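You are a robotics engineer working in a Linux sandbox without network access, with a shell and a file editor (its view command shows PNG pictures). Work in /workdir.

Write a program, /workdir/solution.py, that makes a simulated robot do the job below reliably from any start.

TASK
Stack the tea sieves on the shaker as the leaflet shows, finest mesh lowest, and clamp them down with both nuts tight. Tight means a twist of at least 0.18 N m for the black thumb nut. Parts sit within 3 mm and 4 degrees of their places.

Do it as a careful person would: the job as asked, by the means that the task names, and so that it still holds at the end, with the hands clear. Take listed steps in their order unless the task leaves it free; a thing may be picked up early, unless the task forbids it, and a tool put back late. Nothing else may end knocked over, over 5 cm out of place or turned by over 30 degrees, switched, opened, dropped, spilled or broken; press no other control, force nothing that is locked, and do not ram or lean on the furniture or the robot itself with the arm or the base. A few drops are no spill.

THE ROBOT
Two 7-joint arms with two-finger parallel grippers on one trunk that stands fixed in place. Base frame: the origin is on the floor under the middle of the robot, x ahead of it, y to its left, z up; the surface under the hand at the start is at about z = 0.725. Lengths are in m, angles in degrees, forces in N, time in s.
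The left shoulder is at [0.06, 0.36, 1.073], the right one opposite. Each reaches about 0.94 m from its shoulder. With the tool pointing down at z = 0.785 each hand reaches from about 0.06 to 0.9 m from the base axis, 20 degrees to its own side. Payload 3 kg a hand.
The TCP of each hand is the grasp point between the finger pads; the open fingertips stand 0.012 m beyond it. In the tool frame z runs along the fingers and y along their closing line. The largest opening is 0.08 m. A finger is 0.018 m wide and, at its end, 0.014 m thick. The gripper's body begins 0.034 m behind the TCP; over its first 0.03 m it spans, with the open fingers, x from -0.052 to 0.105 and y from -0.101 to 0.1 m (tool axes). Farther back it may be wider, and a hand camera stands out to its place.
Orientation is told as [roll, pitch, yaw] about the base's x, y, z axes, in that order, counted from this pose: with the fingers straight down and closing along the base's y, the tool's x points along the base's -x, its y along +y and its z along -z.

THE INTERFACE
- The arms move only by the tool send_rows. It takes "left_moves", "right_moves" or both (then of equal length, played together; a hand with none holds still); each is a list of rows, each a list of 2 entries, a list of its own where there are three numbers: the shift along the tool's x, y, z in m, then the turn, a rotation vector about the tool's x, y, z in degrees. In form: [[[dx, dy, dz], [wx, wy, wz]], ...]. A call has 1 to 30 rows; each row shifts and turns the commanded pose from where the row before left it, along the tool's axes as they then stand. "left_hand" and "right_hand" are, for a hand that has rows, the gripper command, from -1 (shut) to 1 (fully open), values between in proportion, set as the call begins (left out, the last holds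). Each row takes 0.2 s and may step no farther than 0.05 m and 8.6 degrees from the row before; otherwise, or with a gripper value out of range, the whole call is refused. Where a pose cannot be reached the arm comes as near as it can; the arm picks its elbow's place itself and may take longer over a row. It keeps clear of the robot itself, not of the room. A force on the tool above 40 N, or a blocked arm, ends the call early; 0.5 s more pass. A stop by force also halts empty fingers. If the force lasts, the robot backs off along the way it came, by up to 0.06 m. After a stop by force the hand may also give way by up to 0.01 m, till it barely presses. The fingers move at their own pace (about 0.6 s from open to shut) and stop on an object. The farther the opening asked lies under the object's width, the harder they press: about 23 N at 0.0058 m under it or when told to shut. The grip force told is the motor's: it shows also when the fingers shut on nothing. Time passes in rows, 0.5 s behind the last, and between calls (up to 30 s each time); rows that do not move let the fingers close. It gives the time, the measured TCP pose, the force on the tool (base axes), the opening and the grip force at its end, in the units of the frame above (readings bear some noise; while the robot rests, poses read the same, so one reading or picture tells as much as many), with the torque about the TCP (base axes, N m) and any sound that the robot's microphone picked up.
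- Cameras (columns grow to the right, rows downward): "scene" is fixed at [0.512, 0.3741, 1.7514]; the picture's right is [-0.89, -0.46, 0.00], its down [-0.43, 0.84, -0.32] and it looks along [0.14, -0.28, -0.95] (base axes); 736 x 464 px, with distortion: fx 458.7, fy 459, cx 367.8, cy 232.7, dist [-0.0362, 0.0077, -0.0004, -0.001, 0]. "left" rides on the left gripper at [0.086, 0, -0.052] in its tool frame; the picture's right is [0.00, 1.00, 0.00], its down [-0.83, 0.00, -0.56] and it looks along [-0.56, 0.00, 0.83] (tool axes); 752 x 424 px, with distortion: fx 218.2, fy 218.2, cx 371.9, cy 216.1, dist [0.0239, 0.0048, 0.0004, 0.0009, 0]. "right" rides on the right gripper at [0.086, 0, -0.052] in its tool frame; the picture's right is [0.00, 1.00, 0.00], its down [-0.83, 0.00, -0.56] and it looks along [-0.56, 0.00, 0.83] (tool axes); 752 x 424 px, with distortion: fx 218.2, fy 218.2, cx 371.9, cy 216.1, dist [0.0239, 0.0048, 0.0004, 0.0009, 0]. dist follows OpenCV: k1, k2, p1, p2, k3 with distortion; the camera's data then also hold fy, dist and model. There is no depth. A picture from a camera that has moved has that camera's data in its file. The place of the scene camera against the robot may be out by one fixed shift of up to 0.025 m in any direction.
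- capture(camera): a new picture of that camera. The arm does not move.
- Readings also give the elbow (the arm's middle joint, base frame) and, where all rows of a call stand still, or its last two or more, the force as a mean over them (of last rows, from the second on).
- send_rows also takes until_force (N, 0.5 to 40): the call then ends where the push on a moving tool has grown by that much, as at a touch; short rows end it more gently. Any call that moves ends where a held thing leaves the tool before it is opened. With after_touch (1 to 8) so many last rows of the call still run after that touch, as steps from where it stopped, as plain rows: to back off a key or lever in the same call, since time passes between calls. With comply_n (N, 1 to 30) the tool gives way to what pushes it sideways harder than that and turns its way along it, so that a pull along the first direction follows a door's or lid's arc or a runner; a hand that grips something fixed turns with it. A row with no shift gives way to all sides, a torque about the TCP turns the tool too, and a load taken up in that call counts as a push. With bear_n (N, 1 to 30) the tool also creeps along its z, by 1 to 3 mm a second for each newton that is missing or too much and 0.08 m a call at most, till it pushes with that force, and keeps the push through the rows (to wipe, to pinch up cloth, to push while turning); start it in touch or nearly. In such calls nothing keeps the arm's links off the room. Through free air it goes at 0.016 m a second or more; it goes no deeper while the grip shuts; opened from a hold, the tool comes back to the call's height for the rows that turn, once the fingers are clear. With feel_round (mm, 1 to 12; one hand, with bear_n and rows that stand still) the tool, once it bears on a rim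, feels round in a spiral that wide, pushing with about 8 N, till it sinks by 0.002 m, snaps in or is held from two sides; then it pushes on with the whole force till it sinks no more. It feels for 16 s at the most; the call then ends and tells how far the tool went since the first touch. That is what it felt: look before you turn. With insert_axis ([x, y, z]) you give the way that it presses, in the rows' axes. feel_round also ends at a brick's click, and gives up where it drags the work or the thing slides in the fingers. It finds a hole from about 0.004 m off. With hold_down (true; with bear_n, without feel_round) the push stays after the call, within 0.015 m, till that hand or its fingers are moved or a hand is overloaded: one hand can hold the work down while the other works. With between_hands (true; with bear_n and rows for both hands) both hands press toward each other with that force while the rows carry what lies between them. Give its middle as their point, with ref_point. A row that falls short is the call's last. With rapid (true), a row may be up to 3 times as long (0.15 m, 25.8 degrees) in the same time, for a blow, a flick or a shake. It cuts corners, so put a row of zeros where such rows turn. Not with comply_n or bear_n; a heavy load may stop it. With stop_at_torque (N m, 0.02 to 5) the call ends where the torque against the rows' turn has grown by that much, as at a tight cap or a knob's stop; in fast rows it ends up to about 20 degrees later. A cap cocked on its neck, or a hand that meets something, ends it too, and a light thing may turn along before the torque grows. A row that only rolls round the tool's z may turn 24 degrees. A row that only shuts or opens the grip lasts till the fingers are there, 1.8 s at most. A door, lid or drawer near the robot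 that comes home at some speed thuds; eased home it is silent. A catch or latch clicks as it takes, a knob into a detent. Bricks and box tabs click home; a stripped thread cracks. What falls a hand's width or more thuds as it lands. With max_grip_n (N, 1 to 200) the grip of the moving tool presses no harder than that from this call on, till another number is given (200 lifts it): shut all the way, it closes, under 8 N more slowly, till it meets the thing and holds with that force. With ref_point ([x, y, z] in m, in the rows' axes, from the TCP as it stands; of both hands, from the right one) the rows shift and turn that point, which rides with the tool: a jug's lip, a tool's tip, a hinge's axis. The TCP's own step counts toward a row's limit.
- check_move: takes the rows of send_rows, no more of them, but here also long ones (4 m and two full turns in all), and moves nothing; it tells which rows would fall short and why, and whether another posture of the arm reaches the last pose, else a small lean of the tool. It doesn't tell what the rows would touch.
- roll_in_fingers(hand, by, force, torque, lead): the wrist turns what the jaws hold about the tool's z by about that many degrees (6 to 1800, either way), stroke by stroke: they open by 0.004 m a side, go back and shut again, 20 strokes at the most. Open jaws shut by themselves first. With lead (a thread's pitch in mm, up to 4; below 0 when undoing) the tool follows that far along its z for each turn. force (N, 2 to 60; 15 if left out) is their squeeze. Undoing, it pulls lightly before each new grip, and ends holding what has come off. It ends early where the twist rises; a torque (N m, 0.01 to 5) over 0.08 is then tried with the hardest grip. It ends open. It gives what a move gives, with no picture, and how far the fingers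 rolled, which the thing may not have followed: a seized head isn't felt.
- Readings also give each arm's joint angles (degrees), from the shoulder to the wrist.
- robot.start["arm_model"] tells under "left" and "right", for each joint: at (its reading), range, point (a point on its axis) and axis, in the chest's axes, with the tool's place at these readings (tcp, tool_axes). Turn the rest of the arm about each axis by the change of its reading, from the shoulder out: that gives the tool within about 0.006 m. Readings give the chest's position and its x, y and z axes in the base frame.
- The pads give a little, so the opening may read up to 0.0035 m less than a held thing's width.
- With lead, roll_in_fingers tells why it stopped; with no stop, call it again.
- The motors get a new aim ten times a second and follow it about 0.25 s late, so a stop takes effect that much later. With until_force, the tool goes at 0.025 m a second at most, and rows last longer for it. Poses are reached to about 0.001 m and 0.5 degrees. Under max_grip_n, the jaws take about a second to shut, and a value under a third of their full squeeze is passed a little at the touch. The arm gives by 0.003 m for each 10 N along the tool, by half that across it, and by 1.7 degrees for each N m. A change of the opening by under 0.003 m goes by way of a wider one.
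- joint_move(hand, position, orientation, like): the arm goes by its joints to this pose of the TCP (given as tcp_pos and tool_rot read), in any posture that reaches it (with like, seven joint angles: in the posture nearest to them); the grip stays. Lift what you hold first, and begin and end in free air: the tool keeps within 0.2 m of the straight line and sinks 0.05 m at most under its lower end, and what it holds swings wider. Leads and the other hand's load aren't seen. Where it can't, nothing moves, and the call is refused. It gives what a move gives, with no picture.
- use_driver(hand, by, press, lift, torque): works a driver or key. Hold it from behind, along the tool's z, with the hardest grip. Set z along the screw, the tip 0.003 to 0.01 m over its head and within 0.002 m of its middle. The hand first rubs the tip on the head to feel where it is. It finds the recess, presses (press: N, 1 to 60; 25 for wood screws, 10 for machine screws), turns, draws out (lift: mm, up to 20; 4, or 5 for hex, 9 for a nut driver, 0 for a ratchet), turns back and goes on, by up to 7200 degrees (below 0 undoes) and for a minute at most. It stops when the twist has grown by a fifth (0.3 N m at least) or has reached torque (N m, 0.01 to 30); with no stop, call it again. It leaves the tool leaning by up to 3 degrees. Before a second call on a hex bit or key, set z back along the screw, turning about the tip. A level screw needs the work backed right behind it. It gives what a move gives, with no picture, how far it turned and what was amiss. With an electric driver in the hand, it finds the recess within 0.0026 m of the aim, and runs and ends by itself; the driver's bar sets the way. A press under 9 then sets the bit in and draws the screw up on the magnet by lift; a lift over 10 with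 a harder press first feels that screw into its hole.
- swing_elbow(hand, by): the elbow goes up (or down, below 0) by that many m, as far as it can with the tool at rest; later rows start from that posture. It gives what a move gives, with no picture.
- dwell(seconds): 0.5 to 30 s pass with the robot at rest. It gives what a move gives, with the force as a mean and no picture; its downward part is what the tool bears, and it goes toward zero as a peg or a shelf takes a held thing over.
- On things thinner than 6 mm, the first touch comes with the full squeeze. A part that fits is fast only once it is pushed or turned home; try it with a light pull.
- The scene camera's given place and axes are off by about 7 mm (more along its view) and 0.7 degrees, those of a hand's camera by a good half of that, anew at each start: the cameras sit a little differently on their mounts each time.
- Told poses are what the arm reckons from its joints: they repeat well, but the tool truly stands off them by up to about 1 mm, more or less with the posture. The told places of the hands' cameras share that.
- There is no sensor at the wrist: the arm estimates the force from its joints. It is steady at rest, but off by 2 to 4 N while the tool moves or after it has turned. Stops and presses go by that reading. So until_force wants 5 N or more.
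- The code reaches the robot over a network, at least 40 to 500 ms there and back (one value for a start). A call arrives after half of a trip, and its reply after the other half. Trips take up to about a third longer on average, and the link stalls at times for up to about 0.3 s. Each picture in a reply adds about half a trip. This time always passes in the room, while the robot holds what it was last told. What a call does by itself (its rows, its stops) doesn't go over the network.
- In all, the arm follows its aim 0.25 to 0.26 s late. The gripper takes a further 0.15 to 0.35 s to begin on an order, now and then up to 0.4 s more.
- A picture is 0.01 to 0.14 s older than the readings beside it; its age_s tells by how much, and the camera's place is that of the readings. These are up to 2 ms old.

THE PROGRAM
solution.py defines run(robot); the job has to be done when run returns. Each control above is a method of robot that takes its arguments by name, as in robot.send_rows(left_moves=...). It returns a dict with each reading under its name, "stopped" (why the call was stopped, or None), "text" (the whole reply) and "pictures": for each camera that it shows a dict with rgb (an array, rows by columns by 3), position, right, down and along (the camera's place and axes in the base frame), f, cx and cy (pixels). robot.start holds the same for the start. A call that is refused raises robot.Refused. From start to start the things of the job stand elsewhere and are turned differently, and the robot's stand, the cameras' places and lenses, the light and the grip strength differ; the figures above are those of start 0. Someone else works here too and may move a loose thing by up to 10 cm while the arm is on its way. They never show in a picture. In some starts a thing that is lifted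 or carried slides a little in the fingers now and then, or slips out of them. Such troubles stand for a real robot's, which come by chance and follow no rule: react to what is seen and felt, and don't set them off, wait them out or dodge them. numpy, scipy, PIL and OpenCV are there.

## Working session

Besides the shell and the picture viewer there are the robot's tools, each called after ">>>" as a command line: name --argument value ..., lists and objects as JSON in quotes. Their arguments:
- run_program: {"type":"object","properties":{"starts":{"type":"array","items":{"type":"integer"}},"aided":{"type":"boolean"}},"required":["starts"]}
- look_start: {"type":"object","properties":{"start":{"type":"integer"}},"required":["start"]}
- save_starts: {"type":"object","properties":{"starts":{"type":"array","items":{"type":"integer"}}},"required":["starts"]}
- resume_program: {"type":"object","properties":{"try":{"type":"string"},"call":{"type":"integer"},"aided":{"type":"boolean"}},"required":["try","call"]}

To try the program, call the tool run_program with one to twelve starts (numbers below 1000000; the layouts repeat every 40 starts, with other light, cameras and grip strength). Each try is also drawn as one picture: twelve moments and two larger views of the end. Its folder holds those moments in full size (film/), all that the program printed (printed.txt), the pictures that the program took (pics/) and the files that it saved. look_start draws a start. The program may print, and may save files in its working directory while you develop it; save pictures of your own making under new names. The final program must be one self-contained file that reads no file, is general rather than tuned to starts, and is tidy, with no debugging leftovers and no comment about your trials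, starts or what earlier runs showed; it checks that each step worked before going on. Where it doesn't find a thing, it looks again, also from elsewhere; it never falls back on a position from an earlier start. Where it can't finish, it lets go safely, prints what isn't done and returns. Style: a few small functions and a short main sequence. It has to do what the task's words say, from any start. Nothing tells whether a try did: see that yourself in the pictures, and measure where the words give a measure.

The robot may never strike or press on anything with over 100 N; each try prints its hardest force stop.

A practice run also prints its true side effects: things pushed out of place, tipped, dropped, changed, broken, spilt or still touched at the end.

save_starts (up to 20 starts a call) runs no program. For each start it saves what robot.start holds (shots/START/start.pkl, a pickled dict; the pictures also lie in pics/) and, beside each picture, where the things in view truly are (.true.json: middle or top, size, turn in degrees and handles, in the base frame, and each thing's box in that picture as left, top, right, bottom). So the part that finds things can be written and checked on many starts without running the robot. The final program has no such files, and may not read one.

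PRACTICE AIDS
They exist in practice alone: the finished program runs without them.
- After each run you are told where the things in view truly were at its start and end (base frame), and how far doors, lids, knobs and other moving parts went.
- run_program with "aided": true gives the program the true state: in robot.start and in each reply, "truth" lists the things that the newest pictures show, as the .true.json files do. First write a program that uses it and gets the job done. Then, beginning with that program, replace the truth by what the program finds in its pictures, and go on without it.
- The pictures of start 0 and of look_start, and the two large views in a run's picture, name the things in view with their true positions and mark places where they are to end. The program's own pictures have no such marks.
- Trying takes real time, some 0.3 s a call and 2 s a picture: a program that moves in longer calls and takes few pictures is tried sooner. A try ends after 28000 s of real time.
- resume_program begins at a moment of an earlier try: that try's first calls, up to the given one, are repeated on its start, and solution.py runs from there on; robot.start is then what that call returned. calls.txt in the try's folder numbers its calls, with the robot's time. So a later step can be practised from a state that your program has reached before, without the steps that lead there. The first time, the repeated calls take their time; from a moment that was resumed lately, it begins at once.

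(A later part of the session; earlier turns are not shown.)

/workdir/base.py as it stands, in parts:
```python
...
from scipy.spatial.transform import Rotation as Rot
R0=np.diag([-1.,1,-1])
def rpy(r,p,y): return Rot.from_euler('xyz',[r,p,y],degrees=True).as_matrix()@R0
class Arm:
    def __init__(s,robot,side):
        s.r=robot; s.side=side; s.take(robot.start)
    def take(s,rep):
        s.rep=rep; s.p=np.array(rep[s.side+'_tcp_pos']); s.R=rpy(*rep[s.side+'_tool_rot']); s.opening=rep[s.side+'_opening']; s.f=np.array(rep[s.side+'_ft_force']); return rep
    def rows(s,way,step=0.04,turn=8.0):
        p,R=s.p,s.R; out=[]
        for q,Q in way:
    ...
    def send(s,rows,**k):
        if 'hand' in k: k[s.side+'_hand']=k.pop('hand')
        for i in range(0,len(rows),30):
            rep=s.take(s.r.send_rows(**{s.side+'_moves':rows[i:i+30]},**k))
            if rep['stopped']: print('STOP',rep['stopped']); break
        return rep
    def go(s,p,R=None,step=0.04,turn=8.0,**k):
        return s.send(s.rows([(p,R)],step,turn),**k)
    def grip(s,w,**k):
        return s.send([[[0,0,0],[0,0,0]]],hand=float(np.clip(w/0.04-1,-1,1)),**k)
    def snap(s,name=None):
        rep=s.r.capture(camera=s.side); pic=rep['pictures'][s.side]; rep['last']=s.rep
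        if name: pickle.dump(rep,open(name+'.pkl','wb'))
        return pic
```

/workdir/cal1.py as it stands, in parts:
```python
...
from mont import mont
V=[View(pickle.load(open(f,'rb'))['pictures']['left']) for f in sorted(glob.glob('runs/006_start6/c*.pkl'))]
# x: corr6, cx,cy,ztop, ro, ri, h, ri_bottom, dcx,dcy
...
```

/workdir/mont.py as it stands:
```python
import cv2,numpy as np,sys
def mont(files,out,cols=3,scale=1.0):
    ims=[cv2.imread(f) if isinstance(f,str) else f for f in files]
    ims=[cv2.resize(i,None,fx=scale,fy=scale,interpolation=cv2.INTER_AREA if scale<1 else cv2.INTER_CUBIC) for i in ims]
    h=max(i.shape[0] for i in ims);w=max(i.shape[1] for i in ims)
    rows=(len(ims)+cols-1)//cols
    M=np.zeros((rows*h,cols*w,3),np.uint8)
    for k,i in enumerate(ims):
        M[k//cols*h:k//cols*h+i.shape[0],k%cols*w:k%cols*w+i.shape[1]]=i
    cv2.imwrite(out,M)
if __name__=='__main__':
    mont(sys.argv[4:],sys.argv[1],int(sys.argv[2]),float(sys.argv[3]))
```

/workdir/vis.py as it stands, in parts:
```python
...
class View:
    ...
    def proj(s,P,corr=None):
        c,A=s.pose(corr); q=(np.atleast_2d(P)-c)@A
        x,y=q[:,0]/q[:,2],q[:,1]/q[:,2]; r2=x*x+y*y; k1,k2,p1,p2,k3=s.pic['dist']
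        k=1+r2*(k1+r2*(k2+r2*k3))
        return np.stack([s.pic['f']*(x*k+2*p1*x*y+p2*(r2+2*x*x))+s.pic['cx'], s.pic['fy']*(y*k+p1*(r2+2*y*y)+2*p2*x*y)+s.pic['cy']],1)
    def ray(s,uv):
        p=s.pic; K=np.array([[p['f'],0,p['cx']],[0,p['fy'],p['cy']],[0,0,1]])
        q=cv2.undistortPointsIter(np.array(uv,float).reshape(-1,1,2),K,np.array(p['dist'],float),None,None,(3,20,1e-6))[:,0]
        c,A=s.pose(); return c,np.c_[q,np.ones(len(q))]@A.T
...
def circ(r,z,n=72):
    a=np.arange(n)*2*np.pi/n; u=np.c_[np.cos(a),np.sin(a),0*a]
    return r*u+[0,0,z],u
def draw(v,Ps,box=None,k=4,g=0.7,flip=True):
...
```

View /workdir/v/a.png

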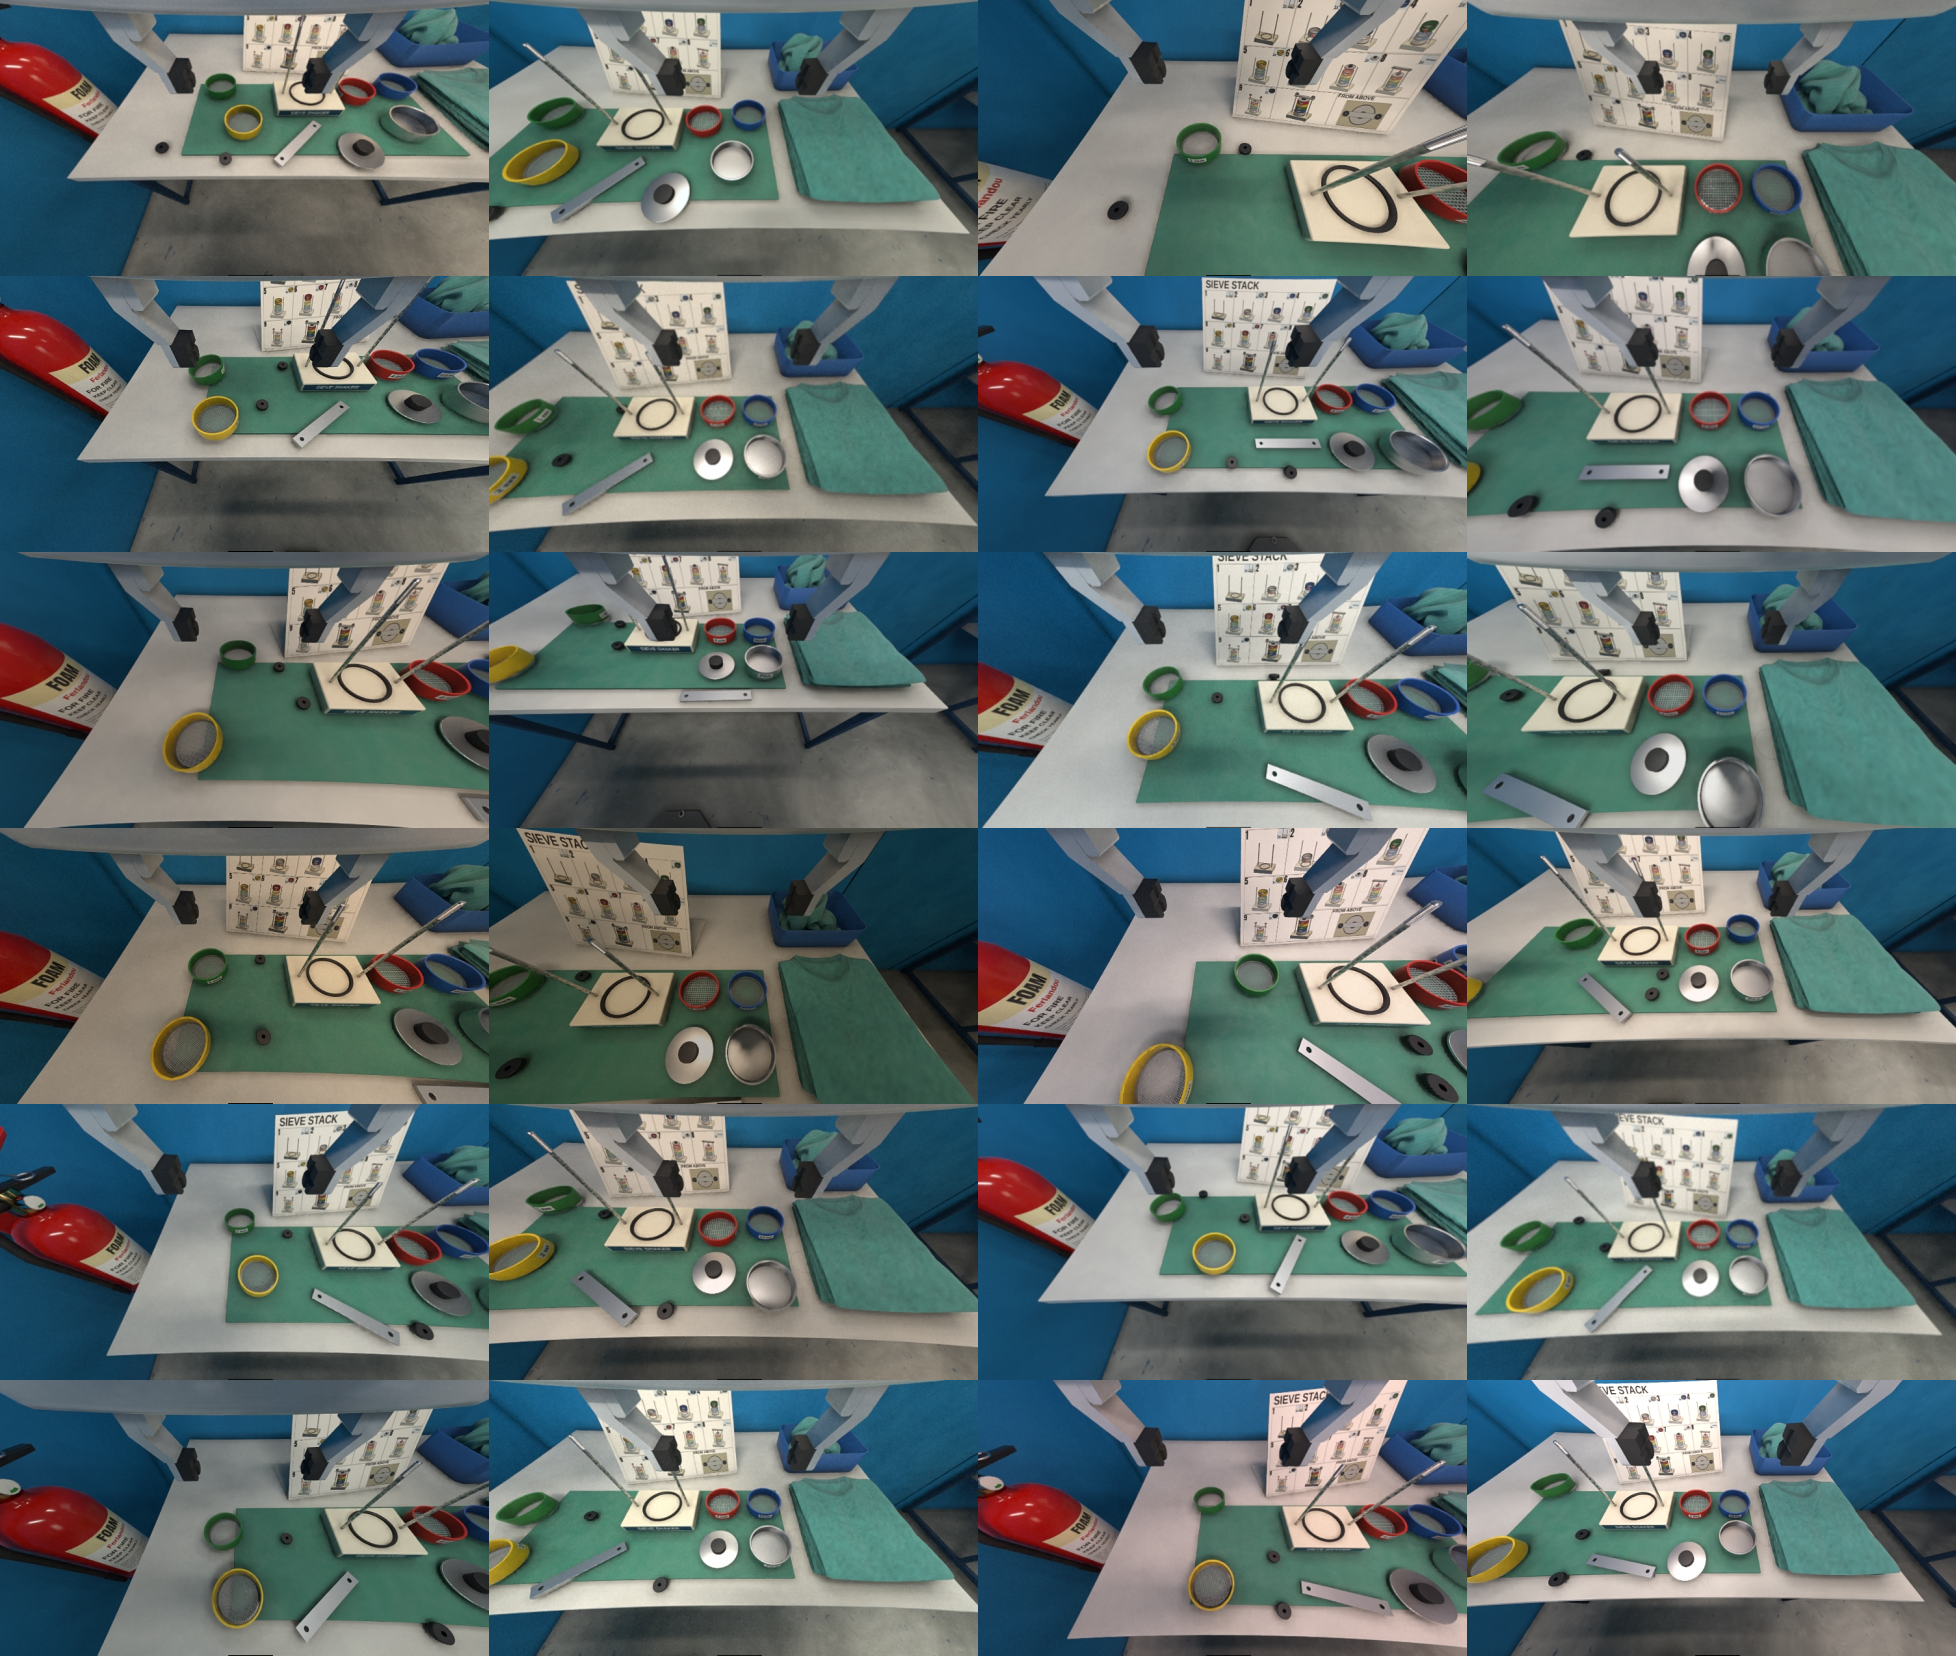

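```bash
cd /workdir; python3 - <<'E'
from base import *
import glob
for f in sorted(glob.glob('runs/006_start6/c*.pkl')):
    r=pickle.load(open(f,'rb')); p=r['pictures']['left']; st=r['last']; a='left'
    R=rpy(*st[a+'_tool_rot']); print(st[a+'_tcp_pos'],st[a+'_tool_rot'],(1e3*R.T@(p['position']-st[a+'_tcp_pos'])).round(1),(R.T@p['along']).round(4),(R.T@p['right']).round(4),p['age_s'],st['left_ft_force'])
E
```

```text
[0.5992, 0.0403, 0.9993] [0.0, 0.0, 0.0] [ 86.6   0.2 -50.9] [-5.607e-01 -3.000e-04  8.280e-01] [-5.e-04  1.e+00  0.e+00] 0.027 [-0.5, -0.9, 0.4]
[0.6005, 0.0399, 1.0007] [0.0, 0.0, 80.1] [ 85.7   0.7 -51.2] [-0.5621  0.0019  0.8271] [ 4.e-04  1.e+00 -2.e-03] 0.052 [1.8, -1.0, -1.9]
[0.6007, 0.0397, 1.0001] [0.3, 14.9, -0.1] [ 86.8   0.1 -50.7] [-0.5605 -0.0009  0.8281] [-8.e-04  1.e+00  5.e-04] 0.043 [-1.1, 0.7, 0.0]
[0.5994, 0.0404, 1.0] [0.1, 0.0, -89.8] [ 85.7  -0.7 -51. ] [-0.5627 -0.0011  0.8267] [0.001  1.     0.0019] 0.035 [-2.6, 0.4, 0.3]
[0.6002, 0.0399, 0.9995] [0.3, -0.2, -170.2] [ 84.8  -0.1 -50.9] [-5.641e-01 -5.000e-04  8.258e-01] [-0.e+00  1.e+00  5.e-04] 0.027 [-3.6, -0.6, 2.4]
[0.6006, 0.0402, 0.9997] [0.0, 15.0, -90.1] [ 85.6  -1.  -51.2] [-0.5623 -0.0016  0.8269] [-4.0e-04  1.0e+00  1.7e-03] 0.051 [-1.6, 0.3, -0.2]
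[0.5001, 0.0391, 1.0007] [-0.1, 0.1, 0.0] [ 87.    0.1 -50.8] [-5.609e-01  8.000e-04  8.279e-01] [-3.0e-04  1.0e+00 -1.2e-03] 0.028 [-0.1, 1.0, -0.5]
[0.4998, 0.0405, 0.8796] [-0.1, 0.1, 0.0] [ 86.6  -0.1 -51. ] [-5.610e-01  8.000e-04  8.278e-01] [-2.0e-04  1.0e+00 -1.1e-03] 0.056 [-0.7, 0.2, 0.3]
[0.4598, 0.2098, 0.8014] [0.0, 0.1, 0.0] [ 86.8   0.  -50.9] [-5.611e-01 -2.000e-04  8.276e-01] [-1.e-04  1.e+00  3.e-04] 0.05 [-0.4, 0.3, -0.5]
[0.4599, 0.2102, 0.7648] [0.2, 0.0, 0.0] [ 86.7  -0.1 -51. ] [-5.615e-01  5.000e-04  8.275e-01] [ 4.e-04  1.e+00 -4.e-04] 0.054 [0.0, -0.7, -0.4]
[0.4201, 0.2102, 0.7646] [-0.2, -10.0, 0.2] [ 86.6  -0.  -50.9] [-5.614e-01 -2.000e-04  8.276e-01] [-6.e-04  1.e+00 -1.e-04] 0.048 [0.0, 0.0, -0.3]
[0.4399, 0.3794, 0.8215] [0.0, -0.2, 0.2] [ 86.7   0.  -51.1] [-5.610e-01  1.000e-04  8.279e-01] [-9.e-04  1.e+00 -7.e-04] 0.031 [0.6, -0.9, -1.7]
[0.53, 0.36, 0.7993] [0.1, -19.9, -0.1] [ 86.5  -0.2 -51.3] [-5.611e-01 -1.000e-04  8.278e-01] [-3.e-04  1.e+00 -2.e-04] 0.05 [-0.4, -0.2, -0.7]
[0.39, -0.1001, 0.8416] [-0.2, 0.2, 0.0] [ 86.5   0.  -50.8] [-5.609e-01  6.000e-04  8.279e-01] [ 1.e-04  1.e+00 -6.e-04] 0.025 [-1.4, 0.2, 0.5]
[0.4503, -0.1399, 0.7998] [-0.2, 0.2, 0.0] [ 86.7  -0.1 -51. ] [-5.609e-01  7.000e-04  8.278e-01] [ 1.e-04  1.e+00 -8.e-04] 0.027 [-0.3, -0.5, -0.8]
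```

```bash
cd /workdir; python3 - <<'E'
import re
s=open('vis.py').read()
s+='''
R0=np.diag([-1.,1,-1])
MOUNT=np.array([[0,1,0],[-.8273,0,-.5618],[-.5618,0,.8273]]).T
def load(f,side='left',tool=True):
    r=pickle.load(open(f,'rb')); v=View(r['pictures'][side]); st=r['last']
    v.R=Rot.from_euler('xyz',st[side+'_tool_rot'],degrees=True).as_matrix()@R0; v.p=np.array(st[side+'_tcp_pos'])
    if tool: v.c0=v.p+v.R@[.086,0,-.052]; v.A0=v.R@MOUNT
    return v
'''
open('vis.py','w').write(s)
s=open('cal1.py').read().replace("View(pickle.load(open(f,'rb'))['pictures']['left'])","load(f)")
open('cal1.py','w').write(s)
E
python3 cal1.py 1 | tail -9; python3 cal1.py | tail -9
```

```text
[ 0.21  1.66 -9.73] [ 0.06  0.44 -0.35] [600.46  40.4  774.14  55.91  49.38   5.49  49.2 ] [-0.347 -0.419 -0.   ] 0.08522054007293925
240 [-0.01 -0.03] 0.11
223 [-0.    0.04] 0.15
240 [-0.06 -0.07] 0.13
225 [0.11 0.03] 0.14
240 [-0.06 -0.04] 0.13
240 [-0.04  0.08] 0.13
240 [ 0.06 -0.02] 0.12
240 [0.   0.06] 0.22
[ 0.16  1.88 -9.92] [-0.01  0.54 -0.35] [600.45  40.4  774.33  55.88  49.35   5.52  49.18] [-0. -0.  0.] 0.08547109251838862
240 [-0.02 -0.03] 0.12
223 [0.   0.03] 0.15
240 [-0.06 -0.07] 0.13
225 [0.11 0.03] 0.14
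240 [-0.06 -0.04] 0.13
240 [-0.04  0.08] 0.13
240 [0.06 0.02] 0.12
240 [0.   0.04] 0.23
```

```bash
cd /workdir; sed -i "s/+s.pic\['cx'\], /+s.pic['cx']-.5, /; s/+s.pic\['cy'\]\],1)/+s.pic['cy']-.5],1)/; s/0,p\['cx'\]\]/0,p['cx']-.5]/; s/p\['fy'\],p\['cy'\]\]/p['fy'],p['cy']-.5]/" vis.py; python3 cal1.py | tail -9 | head -1
cat > meas.py <<'E'
from vis import *
from mont import mont
corr=np.load('corr6.npy')
V=[load(f) for f in sorted(glob.glob('runs/006_start6/c*.pkl'))]
for v in V: v.corr=corr
def C(c,r,z,n=48): return circ(r,z,n)[0]+[c[0],c[1],0]
o=np.array([.0004,.0004])
g=np.array([.64,.361])+o;y=np.array([.444,.383])+o; n=np.array([.461,.215])+o; l=np.array([.475,-.135])+o; p=np.array([.475,-.27])+o
def fitk(im): return cv2.resize(im,None,fx=640/max(im.shape[1],im.shape[0]*1.2),fy=640/max(im.shape[1],im.shape[0]*1.2),interpolation=cv2.INTER_AREA)
ims=[draw(V[12],[C(g,.053,.771),C(g,.049,.771),C(g,.053,.739),C(g,.048,.733)],k=5),
draw(V[11],[C(y,.053,.771),C(y,.049,.771),C(y,.053,.739),C(y,.049,.741)],k=4),
draw(V[10],[C(n,.015,.749,24),C(n,.004,.749,12),C(n,.015,.737,24),C(n,.008,.733,24)],k=8,g=.5),
draw(V[14],[C(l,.018,.762,24),C(l,.018,.742,24),C(l,.053,.742),C(l,.053,.739)],k=4),
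draw(V[13],[C(p,.053,.771),C(p,.049,.771),C(p,.053,.739),C(p,.049,.736)],k=4),
draw(V[1],[C([.6004,.0404-.078],.004,z,16) for z in (.975,.945,.769)],k=6),
draw(V[0],[C([.6004,.0404-.078],.004,z,16) for z in (.975,.945,.769)],k=5),
draw(V[0],[C([.6004,.0404+.078],.004,z,16) for z in (.975,.945,.769)],k=5),
]
b=np.array([.379,-.159,.735])+[*o,0]; a=np.radians(-88); u=np.array([np.cos(a),np.sin(a),0]); w=np.array([-u[1],u[0],0])
ims.append(draw(V[13],[C(b+s*.078*u,.005,.735,16) for s in(-1,1)]+[np.array([b+s*.092*u+t*.014*w for s in np.linspace(-1,1,15) for t in (-1,1)])],k=3))
mont([fitk(i) for i in ims],'v/a.png',3)
E
python3 meas.py
```

```text
[ 0.23  1.61 -9.75] [ 0.07  0.4  -0.35] [600.46  40.4  774.1   55.92  49.38   5.48  49.2 ] [ 0.  0. -0.] 0.08630651477018889
```

View /workdir/v/a.png

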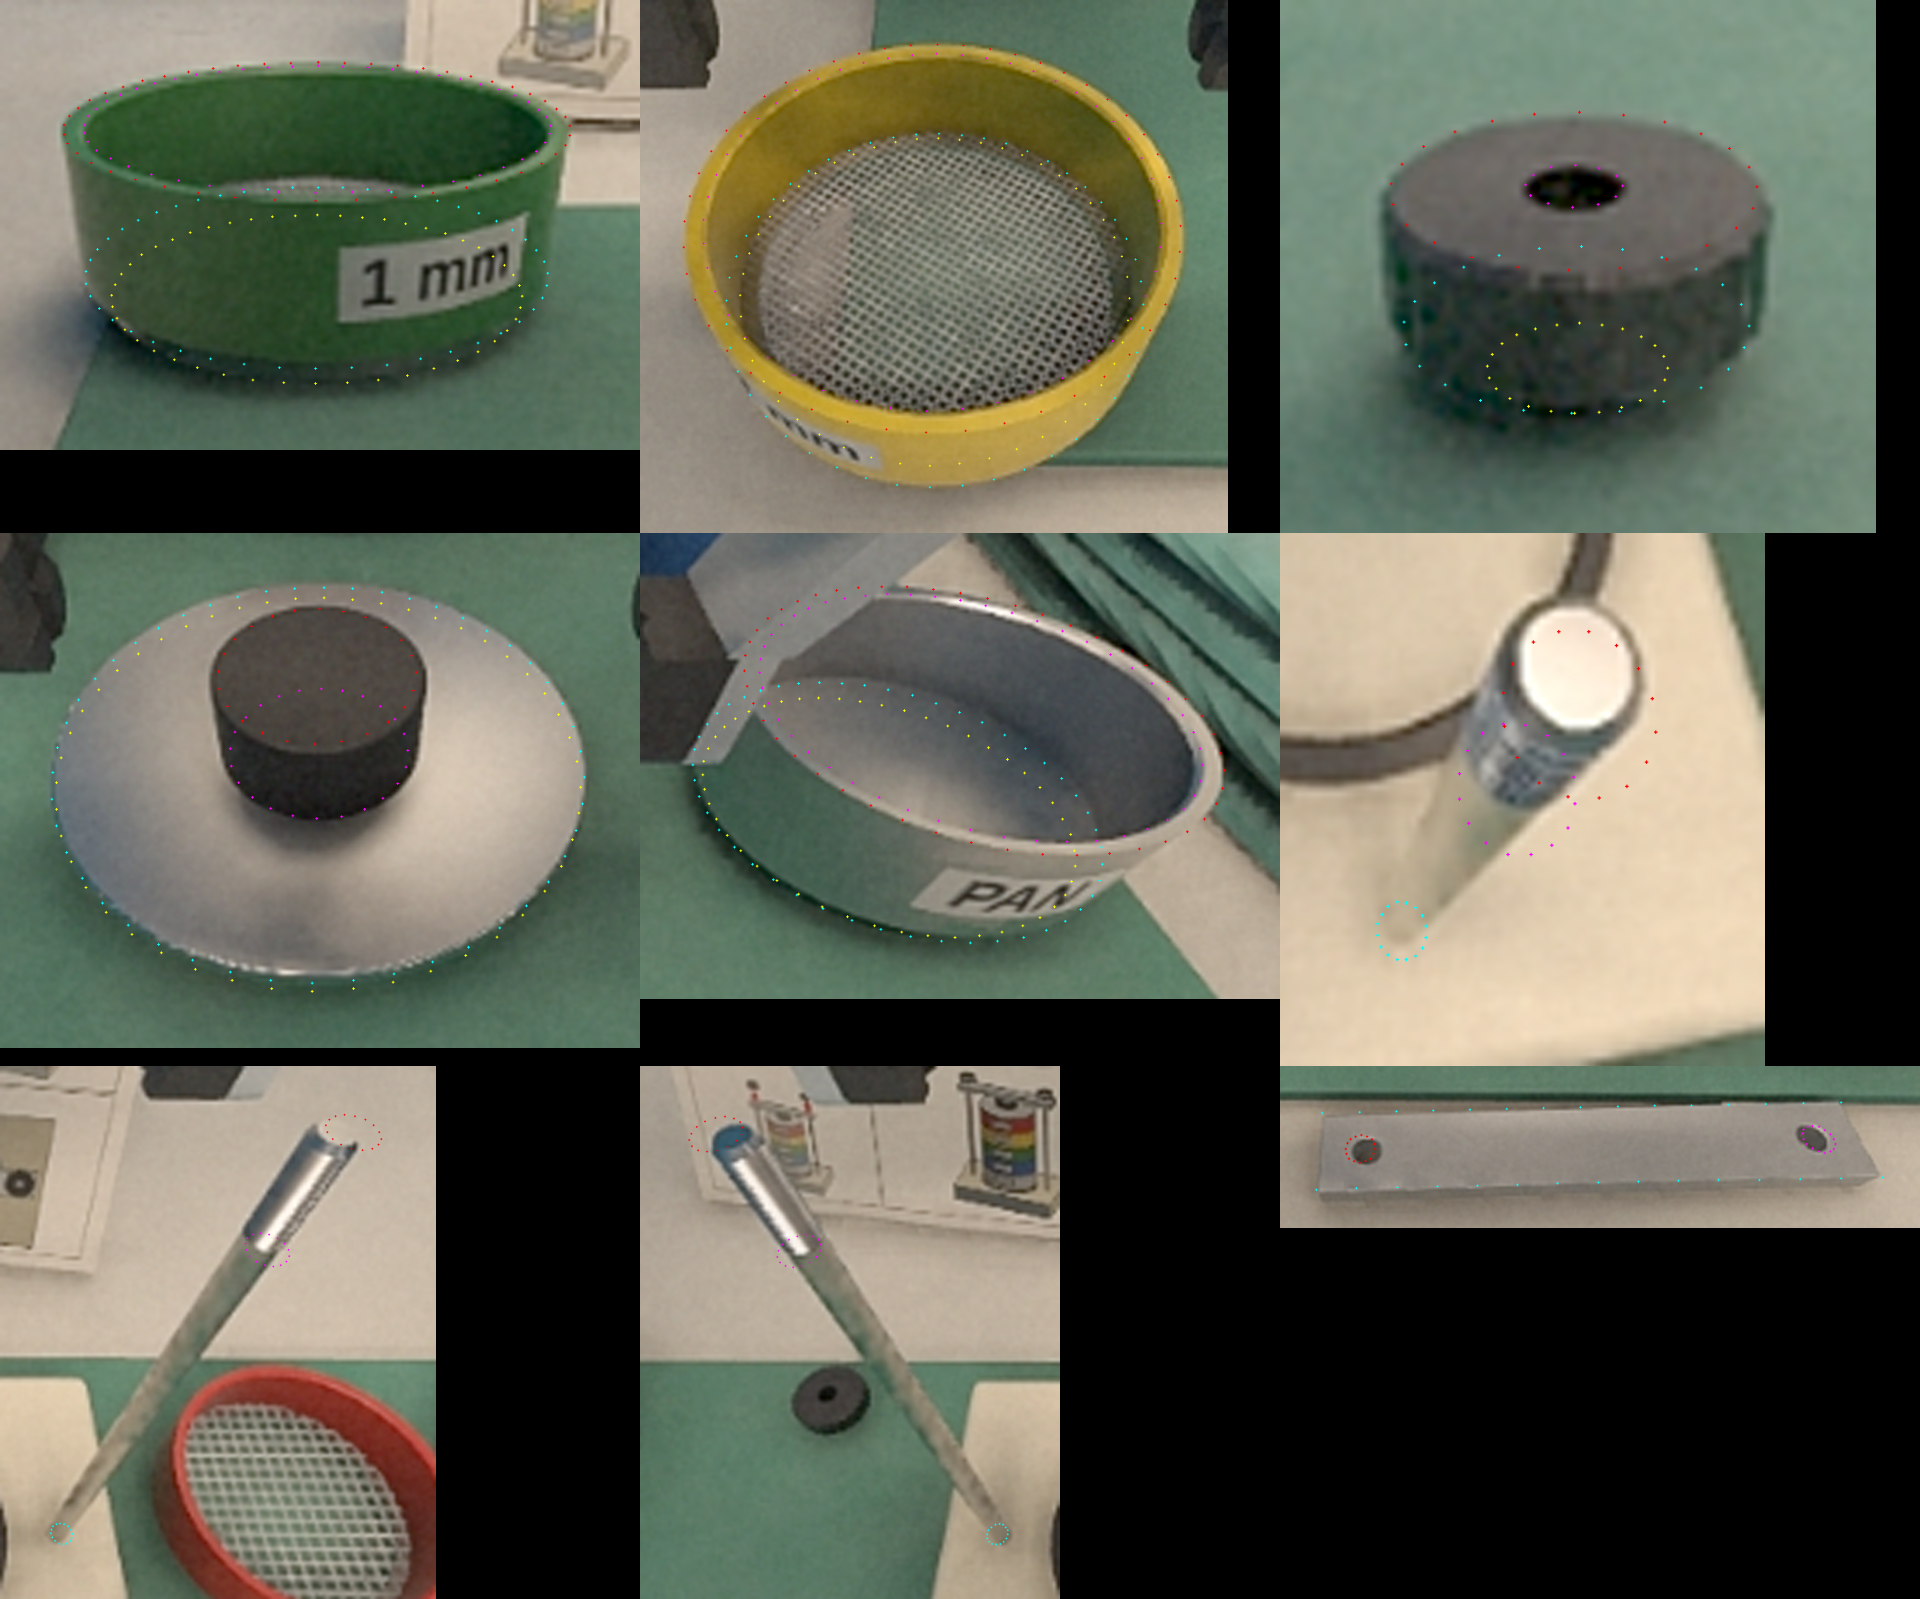

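```bash
cd /workdir; cat > solution.py <<'E'
import sys; sys.path.insert(0,'/workdir')
from base import *
def run(robot):
    L=Arm(robot,'left'); Rr=Arm(robot,'right')
    k=0
    for A,B,s in ((L,Rr,1),(Rr,L,-1)):
        B.go([0.5,-s*0.35,1.15],rpy(0,0,0))
        A.go([0.5,s*0.25,1.15],rpy(0,0,0))
        A.go([0.5,s*0.15,1.1],rpy(0,0,0))
        # camera of B looks level along s*y
        B.go([0.5,-s*0.12,1.25],rpy(0,0,s*90))
        B.go([0.5,-s*0.10,1.25],rpy(0,-50,s*90))
        for yaw in (0,-90,-179,90):
            if yaw==90: A.go(A.p,rpy(0,0,-s*60))
            A.go([0.5,s*0.15,1.1],rpy(0,0,s*yaw)); B.send([[[0,0,0],[0,0,0]]]); B.snap('h%02d'%k); k+=1
        B.go([0.5,-s*0.35,1.2],rpy(0,0,0))
        A.go([0.5,s*0.25,1.15],rpy(0,0,0))
E
```

```text
(no output)
```

>>> run_program --starts '[6]'

```text
start 6: the program ran to its end; ended at 65 s after 40 calls; force stops 0; side effects: none; picture: runs/007_start6/film.png
truly, at the start (base frame, m): sieve pan middle [0.475, -0.27, 0.752], turned -90.0 degrees; blue sieve middle [0.62, -0.27, 0.752], turned -90.0 degrees; green sieve middle [0.64, 0.361, 0.752], turned -63.0 degrees; yellow sieve middle [0.444, 0.383, 0.752], turned -122.0 degrees; red sieve middle [0.62, -0.14, 0.752], turned -90.0 degrees; sieve lid middle [0.475, -0.135, 0.747], turned -90.0 degrees; clamp bar middle [0.379, -0.159, 0.73], turned -88.0 degrees; black thumb nut middle [0.461, 0.215, 0.741], turned -123.0 degrees; black thumb nut middle [0.672, 0.212, 0.741], turned -167.0 degrees; shaker base middle [0.6, 0.04, 0.854], turned -90.0 degrees; sieve set board middle [0.55, 0.04, 0.729], turned -90.0 degrees; folded teal t-shirt middle [0.574, -0.519, 0.754], turned -89.0 degrees; folded teal t-shirt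 middle [0.591, -0.514, 0.734], turned -91.0 degrees; sieve leaflet middle [0.877, 0.108, 0.858], turned -98.0 degrees
truly, at the end (base frame, m): sieve pan middle [0.475, -0.27, 0.752], turned -90.0 degrees; blue sieve middle [0.62, -0.27, 0.752], turned -90.0 degrees; green sieve middle [0.64, 0.361, 0.752], turned -63.0 degrees; yellow sieve middle [0.444, 0.383, 0.752], turned -122.0 degrees; red sieve middle [0.62, -0.14, 0.752], turned -90.0 degrees; sieve lid middle [0.475, -0.135, 0.747], turned -90.0 degrees; clamp bar middle [0.379, -0.159, 0.73], turned -88.0 degrees; black thumb nut middle [0.461, 0.215, 0.741], turned -123.0 degrees; black thumb nut middle [0.672, 0.212, 0.741], turned -167.0 degrees
```

```bash
cd /workdir; cat > meas2.py <<'E'
from vis import *
from mont import mont
ims=[]
for k,f in enumerate(sorted(glob.glob('runs/007_start6/h*.pkl'))):
    B,A=('right','left') if k<4 else ('left','right')
    v=load(f,B); r=pickle.load(open(f,'rb'))['last']
    p=np.array(r[A+'_tcp_pos']); R=Rot.from_euler('xyz',r[A+'_tool_rot'],degrees=True).as_matrix()@R0
    print(p,r[A+'_tool_rot'],v.p,r[B+'_tool_rot'])
    G=np.array([p+[a,0,b] for a in np.arange(-.16,.161,.02) for b in np.arange(-.02,.33,.02)])
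    G2=np.array([p+[a,0,b] for a in np.arange(-.1,.11,.1) for b in np.arange(0,.33,.1)])
    ims.append(draw(v,[G,G2],box=np.array([200,0,552,424]),k=1.4))
mont(ims,'v/a.png',4)
E
python3 meas2.py
```

```text
[0.5008 0.1501 1.0999] [0.0, 0.0, 0.0] [ 0.5007 -0.1005  1.2497] [0.5, -49.9, 89.7]
[0.499  0.1496 1.0999] [-0.1, 0.1, -90.1] [ 0.5007 -0.1005  1.2497] [0.5, -49.9, 89.7]
[0.5001 0.1503 1.0997] [0.3, 0.0, -178.9] [ 0.5007 -0.1005  1.2497] [0.5, -49.9, 89.7]
[0.5005 0.1506 1.0993] [0.1, -0.1, 89.8] [ 0.5007 -0.1005  1.2498] [0.5, -49.9, 89.7]
[ 0.5003 -0.1503  1.1004] [0.0, -0.4, 0.1] [0.5004 0.1002 1.2506] [-0.4, -50.0, -89.3]
[ 0.5005 -0.1502  1.1001] [0.4, 0.0, 89.7] [0.5004 0.1002 1.2506] [-0.4, -50.0, -89.3]
[ 0.5003 -0.1497  1.0999] [0.1, 0.3, 178.9] [0.5004 0.1003 1.2506] [-0.4, -50.0, -89.3]
[ 0.5002 -0.1499  1.1   ] [0.1, 0.2, -89.8] [0.5004 0.1003 1.2506] [-0.4, -50.0, -89.3]
```

View /workdir/v/a.png

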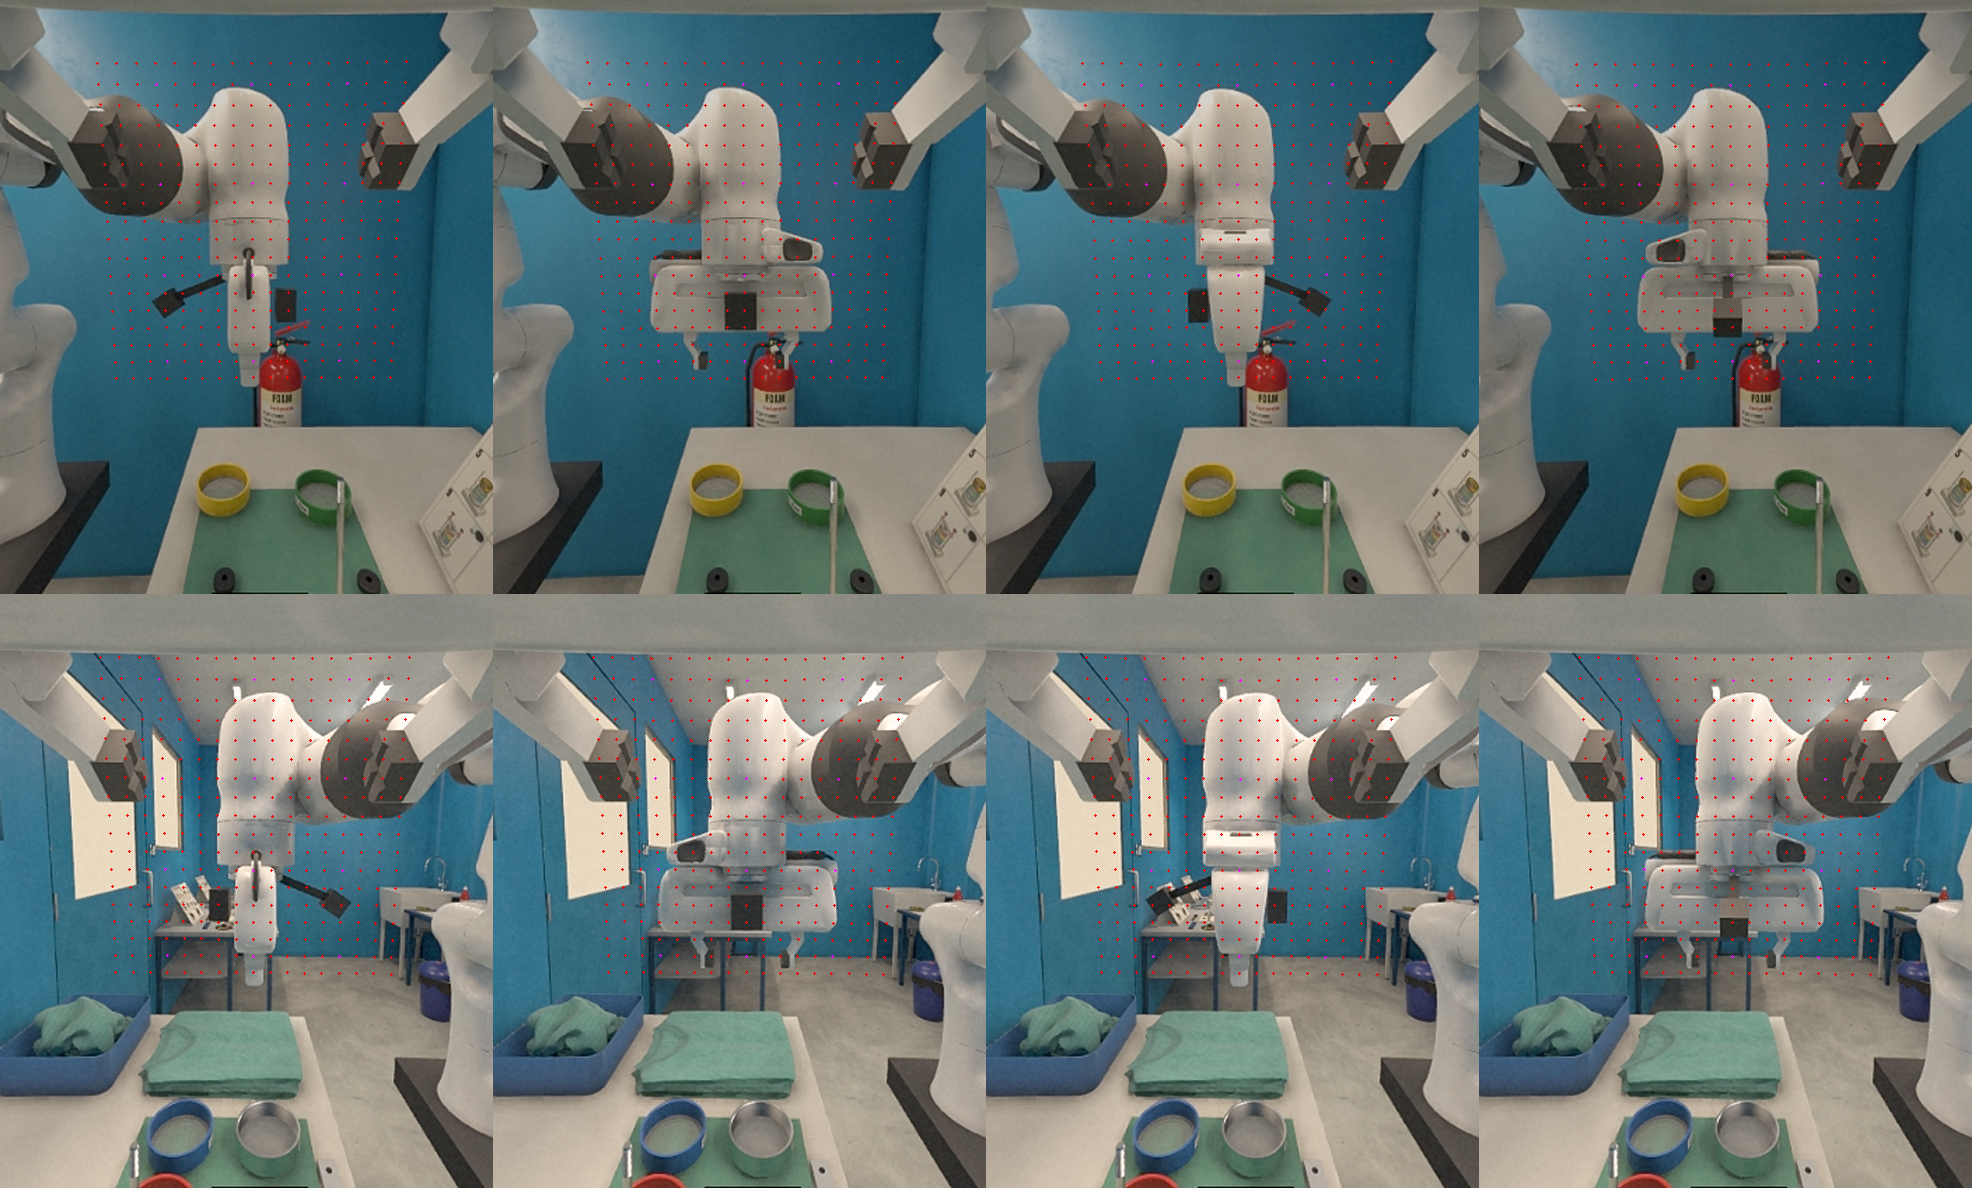

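```bash
cd /workdir; cat > solution.py <<'E'
import sys; sys.path.insert(0,'/workdir')
from base import *
Z=[[0,0,0],[0,0,0]]
def run(robot):
    L=Arm(robot,'left'); Rr=Arm(robot,'right')
    T={}
    def see(cam='scene'):
        for t in robot.capture(camera=cam)['truth']: T[t['name']]=t
    for t in robot.start['truth']: T[t['name']]=t
    sh=np.array([0.6,0.04,0])
    L.go([0.4,0.45,1.05]); Rr.go([0.4,-0.4,1.05])
    top=0.774
    k=0
    def snap(A):
        nonlocal k
        A.send([Z]); A.snap('e%02d'%k); k+=1
    for name,A,s in (('sieve pan',Rr,-1),('blue sieve',Rr,-1),('green sieve',L,1),('yellow sieve',L,1),('red sieve',Rr,-1)):
        c=np.array(T[name]['centre']); R=rpy(0,0,-90*s)
        g=np.array([c[0]-0.051,c[1],0.771-0.009])
        A.go([A.p[0],A.p[1],max(A.p[2],0.88)],R)
        A.go(g+[0,0,0.08],R,hand=-0.25); snap(A)
        A.go(g,R,step=0.02); A.grip(0); print(name,'grip',A.opening,A.rep[A.side+'_gripper_force'],A.f,A.p-g)
        A.go(g+[0,0,0.06],R,step=0.02); snap(A); print(A.f,[t for t in robot.capture(camera=A.side)['truth'] if t['name']==name])
        z=top+0.029+0.012
        A.go([sh[0]-0.17,g[1],max(z,0.83)],R); A.go([sh[0]-0.17,sh[1],max(z,0.83)],R); A.go([sh[0]-0.051,sh[1],max(z,0.83)],R,step=0.03)
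        A.go([sh[0]-0.051,sh[1],z-0.008],R,step=0.02); snap(A)
        A.go([sh[0]-0.051,sh[1],z-0.024],R,step=0.003,until_force=6); print('down',A.p,A.f,A.rep['text'][:200])
        snap(A)
        A.grip(0.02); A.go(A.p+[0,0,0.04],R,step=0.02); see(A.side); print(T[name]); top=T[name]['foot_top_z'][1]
        A.go([sh[0]-0.17,sh[1],A.p[2]],R); A.go([sh[0]-0.17,sh[1]+s*0.3,max(A.p[2],0.9)],R)
    name='sieve lid'; A=Rr; c=np.array(T[name]['centre']); R=rpy(0,0,90); g=np.array([c[0],c[1],0.757])
    A.go(g+[0,0,0.08],R,hand=0.6); snap(A); A.go(g,R,step=0.02); A.grip(0); print(name,'grip',A.opening,A.rep[A.side+'_gripper_force'],A.f,A.p-g)
    A.go([g[0]-0.03,g[1],1.02],R); snap(A); A.go([sh[0],sh[1],1.02],R); A.go([sh[0],sh[1],top+0.024+0.004],R,step=0.02); snap(A)
    A.go([sh[0],sh[1],top+0.024-0.012],R,step=0.003,until_force=6); print('down',A.p,A.f)
    A.grip(0.06); A.go(A.p+[0,0,0.06],R,step=0.02); see(A.side); print(T[name])
    see()
E
```

```text
(no output)
```

>>> run_program --starts '[6]' --aided true

```text
start 6: the program ran to its end; ended at 142 s after 139 calls; force stops 0; side effects: none; picture: runs/008_start6/film.png
truly, at the start (base frame, m): sieve pan middle [0.475, -0.27, 0.752], turned -90.0 degrees; blue sieve middle [0.62, -0.27, 0.752], turned -90.0 degrees; green sieve middle [0.64, 0.361, 0.752], turned -63.0 degrees; yellow sieve middle [0.444, 0.383, 0.752], turned -122.0 degrees; red sieve middle [0.62, -0.14, 0.752], turned -90.0 degrees; sieve lid middle [0.475, -0.135, 0.747], turned -90.0 degrees; clamp bar middle [0.379, -0.159, 0.73], turned -88.0 degrees; black thumb nut middle [0.461, 0.215, 0.741], turned -123.0 degrees; black thumb nut middle [0.672, 0.212, 0.741], turned -167.0 degrees; shaker base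 middle [0.6, 0.04, 0.854], turned -90.0 degrees; sieve set board middle [0.55, 0.04, 0.729], turned -90.0 degrees; folded teal t-shirt middle [0.574, -0.519, 0.754], turned -89.0 degrees; folded teal t-shirt middle [0.591, -0.514, 0.734], turned -91.0 degrees; sieve leaflet middle [0.877, 0.108, 0.858], turned -98.0 degrees
truly, at the end (base frame, m): sieve pan middle [0.6, 0.039, 0.788], turned -90.0 degrees; blue sieve middle [0.599, 0.04, 0.818], turned -90.0 degrees; green sieve middle [0.599, 0.04, 0.848], turned -64.0 degrees; yellow sieve middle [0.6, 0.04, 0.878], turned -123.0 degrees; red sieve middle [0.6, 0.04, 0.908], turned -90.0 degrees; sieve lid middle [0.6, 0.04, 0.933], turned -89.0 degrees; clamp bar middle [0.379, -0.159, 0.73], turned -88.0 degrees; black thumb nut middle [0.461, 0.215, 0.741], turned -123.0 degrees; black thumb nut middle [0.672, 0.212, 0.741], turned -167.0 degrees; shaker base middle [0.6, 0.04, 0.854], turned -90.0 degrees; sieve set board middle [0.55, 0.04, 0.729], turned -90.0 degrees; sieve leaflet middle [0.877, 0.108, 0.858], turned -98.0 degrees
on the tool changed by as much as was asked; the commanded pose now lies on the row's line, as far along as the tool got
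down [0.5491 0.0401 0.8583] [ 1.1  0.2 -0.8] t: 73.2
left_tcp_pos: [0.5491, 0.0401, 0.8583]
left_tool_rot: [0.3, -0.4, -90.0]
left_ft_force: [1.1, 0.2, -0.8]
left_ft_torque: [-0.04, 0.13, -0.05]
left_opening: 0.0046
left_gripper_force: 28.1
left
{'name': 'green sieve', 'centre': [0.599, 0.041, 0.848], 'size': [0.106, 0.106, 0.038], 'yaw': -64.0, 'tilt': 0, 'foot_top_z': [0.829, 0.867]}
yellow sieve grip 0.003 27.7 [-0.4  0.2 -0.2] [ 3.e-04 -6.e-04 -1.e-04]
[ 0.8 -0.1 -1.6] [{'name': 'yellow sieve', 'centre': [0.443, 0.382, 0.812], 'size': [0.106, 0.106, 0.038], 'yaw': -124.0, 'tilt': 0, 'foot_top_z': [0.793, 0.831]}]
STOP stopped in row 6 (left hand): the force on the tool changed by as much as was asked; the commanded pose now lies on the row's line, as far along as the tool got
down [0.5492 0.0394 0.8878] [ 1.4  1.3 -0.4] t: 96.3
left_tcp_pos: [0.5492, 0.0394, 0.8878]
left_tool_rot: [0.1, -0.1, -90.1]
left_ft_force: [1.4, 1.3, -0.4]
left_ft_torque: [-0.02, 0.17, 0.0]
left_opening: 0.003
left_gripper_force: 28.1
left_jo
{'name': 'yellow sieve', 'centre': [0.599, 0.039, 0.878], 'size': [0.106, 0.106, 0.038], 'yaw': -123.0, 'tilt': 0, 'foot_top_z': [0.859, 0.897]}
red sieve grip 0.0047 27.7 [ 1.   1.9 -0.6] [5.e-04 1.e-04 1.e-04]
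[ 2.  -0.4 -2.5] [{'name': 'red sieve', 'centre': [0.619, -0.14, 0.811], 'size': [0.106, 0.106, 0.038], 'yaw': -90.0, 'tilt': 1, 'foot_top_z': [0.791, 0.831]}]
STOP stopped in row 6 (right hand): the force on the tool changed by as much as was asked; the commanded pose now lies on the row's line, as far along as the tool got
down [0.549  0.0405 0.918 ] [-0.8  1.   1.3] t: 118.8
left_tcp_pos: [0.4308, 0.3401, 0.9275]
left_tool_rot: [-0.5, -0.1, -90.2]
left_ft_force: [0.0, 0.4, 0.0]
left_ft_torque: [-0.07, 0.05, -0.13]
left_opening: 0.0199
left_gripper_force: 0.1
left
{'name': 'red sieve', 'centre': [0.599, 0.04, 0.908], 'size': [0.106, 0.106, 0.038], 'yaw': -90.0, 'tilt': 0, 'foot_top_z': [0.889, 0.927]}
sieve lid grip 0.0395 27.8 [-0.8  1.  -0.2] [-0.0004 -0.0003  0.0006]
STOP stopped in row 6 (right hand): the force on the tool changed by as much as was asked; the commanded pose now lies on the row's line, as far along as the tool got
down [0.6007 0.0404 0.9436] [-3.  2.  1.]
{'name': 'sieve lid', 'centre': [0.6, 0.04, 0.933], 'size': [0.106, 0.106, 0.029], 'yaw': -89.0, 'tilt': 0, 'foot_top_z': [0.919, 0.948]}
```

```bash
cd /workdir; grep -E "grip |^down|name" runs/008_start6/printed.txt | cut -c1-200 | head -9; tail -3 runs/008_start6/calls.txt; python3 - <<'E'
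import cv2,glob,pickle
from mont import mont
ims=[list(pickle.load(open(f,'rb'))['pictures'].values())[0]['rgb'][::-1,::-1,::-1].copy() for f in sorted(glob.glob('runs/008_start6/e*.pkl'))]
mont([ims[i] for i in (0,1,2,3,5,6,9,10,18,20,21,22)],'v/a.png',3,0.85)
E
```

```text
sieve pan grip 0.0047 28.0 [-0.8  0.6  0.8] [0.0004 0.0003 0.0002]
[-1.  -0.1 -1.6] [{'name': 'sieve pan', 'centre': [0.473, -0.27, 0.811], 'size': [0.106, 0.106, 0.038], 'yaw': -90.0, 'tilt': 1, 'foot_top_z': [0.792, 0.831]}]
down [0.5492 0.0393 0.7984] [ 0.7 -0.7 -1.5] t: 22.0
{'name': 'sieve pan', 'centre': [0.6, 0.039, 0.788], 'size': [0.106, 0.106, 0.038], 'yaw': -90.0, 'tilt': 0, 'foot_top_z': [0.769, 0.807]}
blue sieve grip 0.0047 28.6 [ 1.2  0.1 -3. ] [0.0004 0.0001 0.0008]
[ 0.8  0.2 -4.1] [{'name': 'blue sieve', 'centre': [0.619, -0.271, 0.81], 'size': [0.106, 0.106, 0.038], 'yaw': -90.0, 'tilt': 1, 'foot_top_z': [0.79, 0.83]}]
down [0.5496 0.0406 0.8289] [ 1.8  1.3 -0.2] t: 46.8
{'name': 'blue sieve', 'centre': [0.599, 0.04, 0.818], 'size': [0.106, 0.106, 0.038], 'yaw': -90.0, 'tilt': 0, 'foot_top_z': [0.799, 0.837]}
green sieve grip 0.0046 28.1 [-2.5  0.4  0.7] [ 0.0002 -0.0004  0.0004]
137 142.1 s send_rows
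138 142.3 s capture
139 142.4 s capture
```

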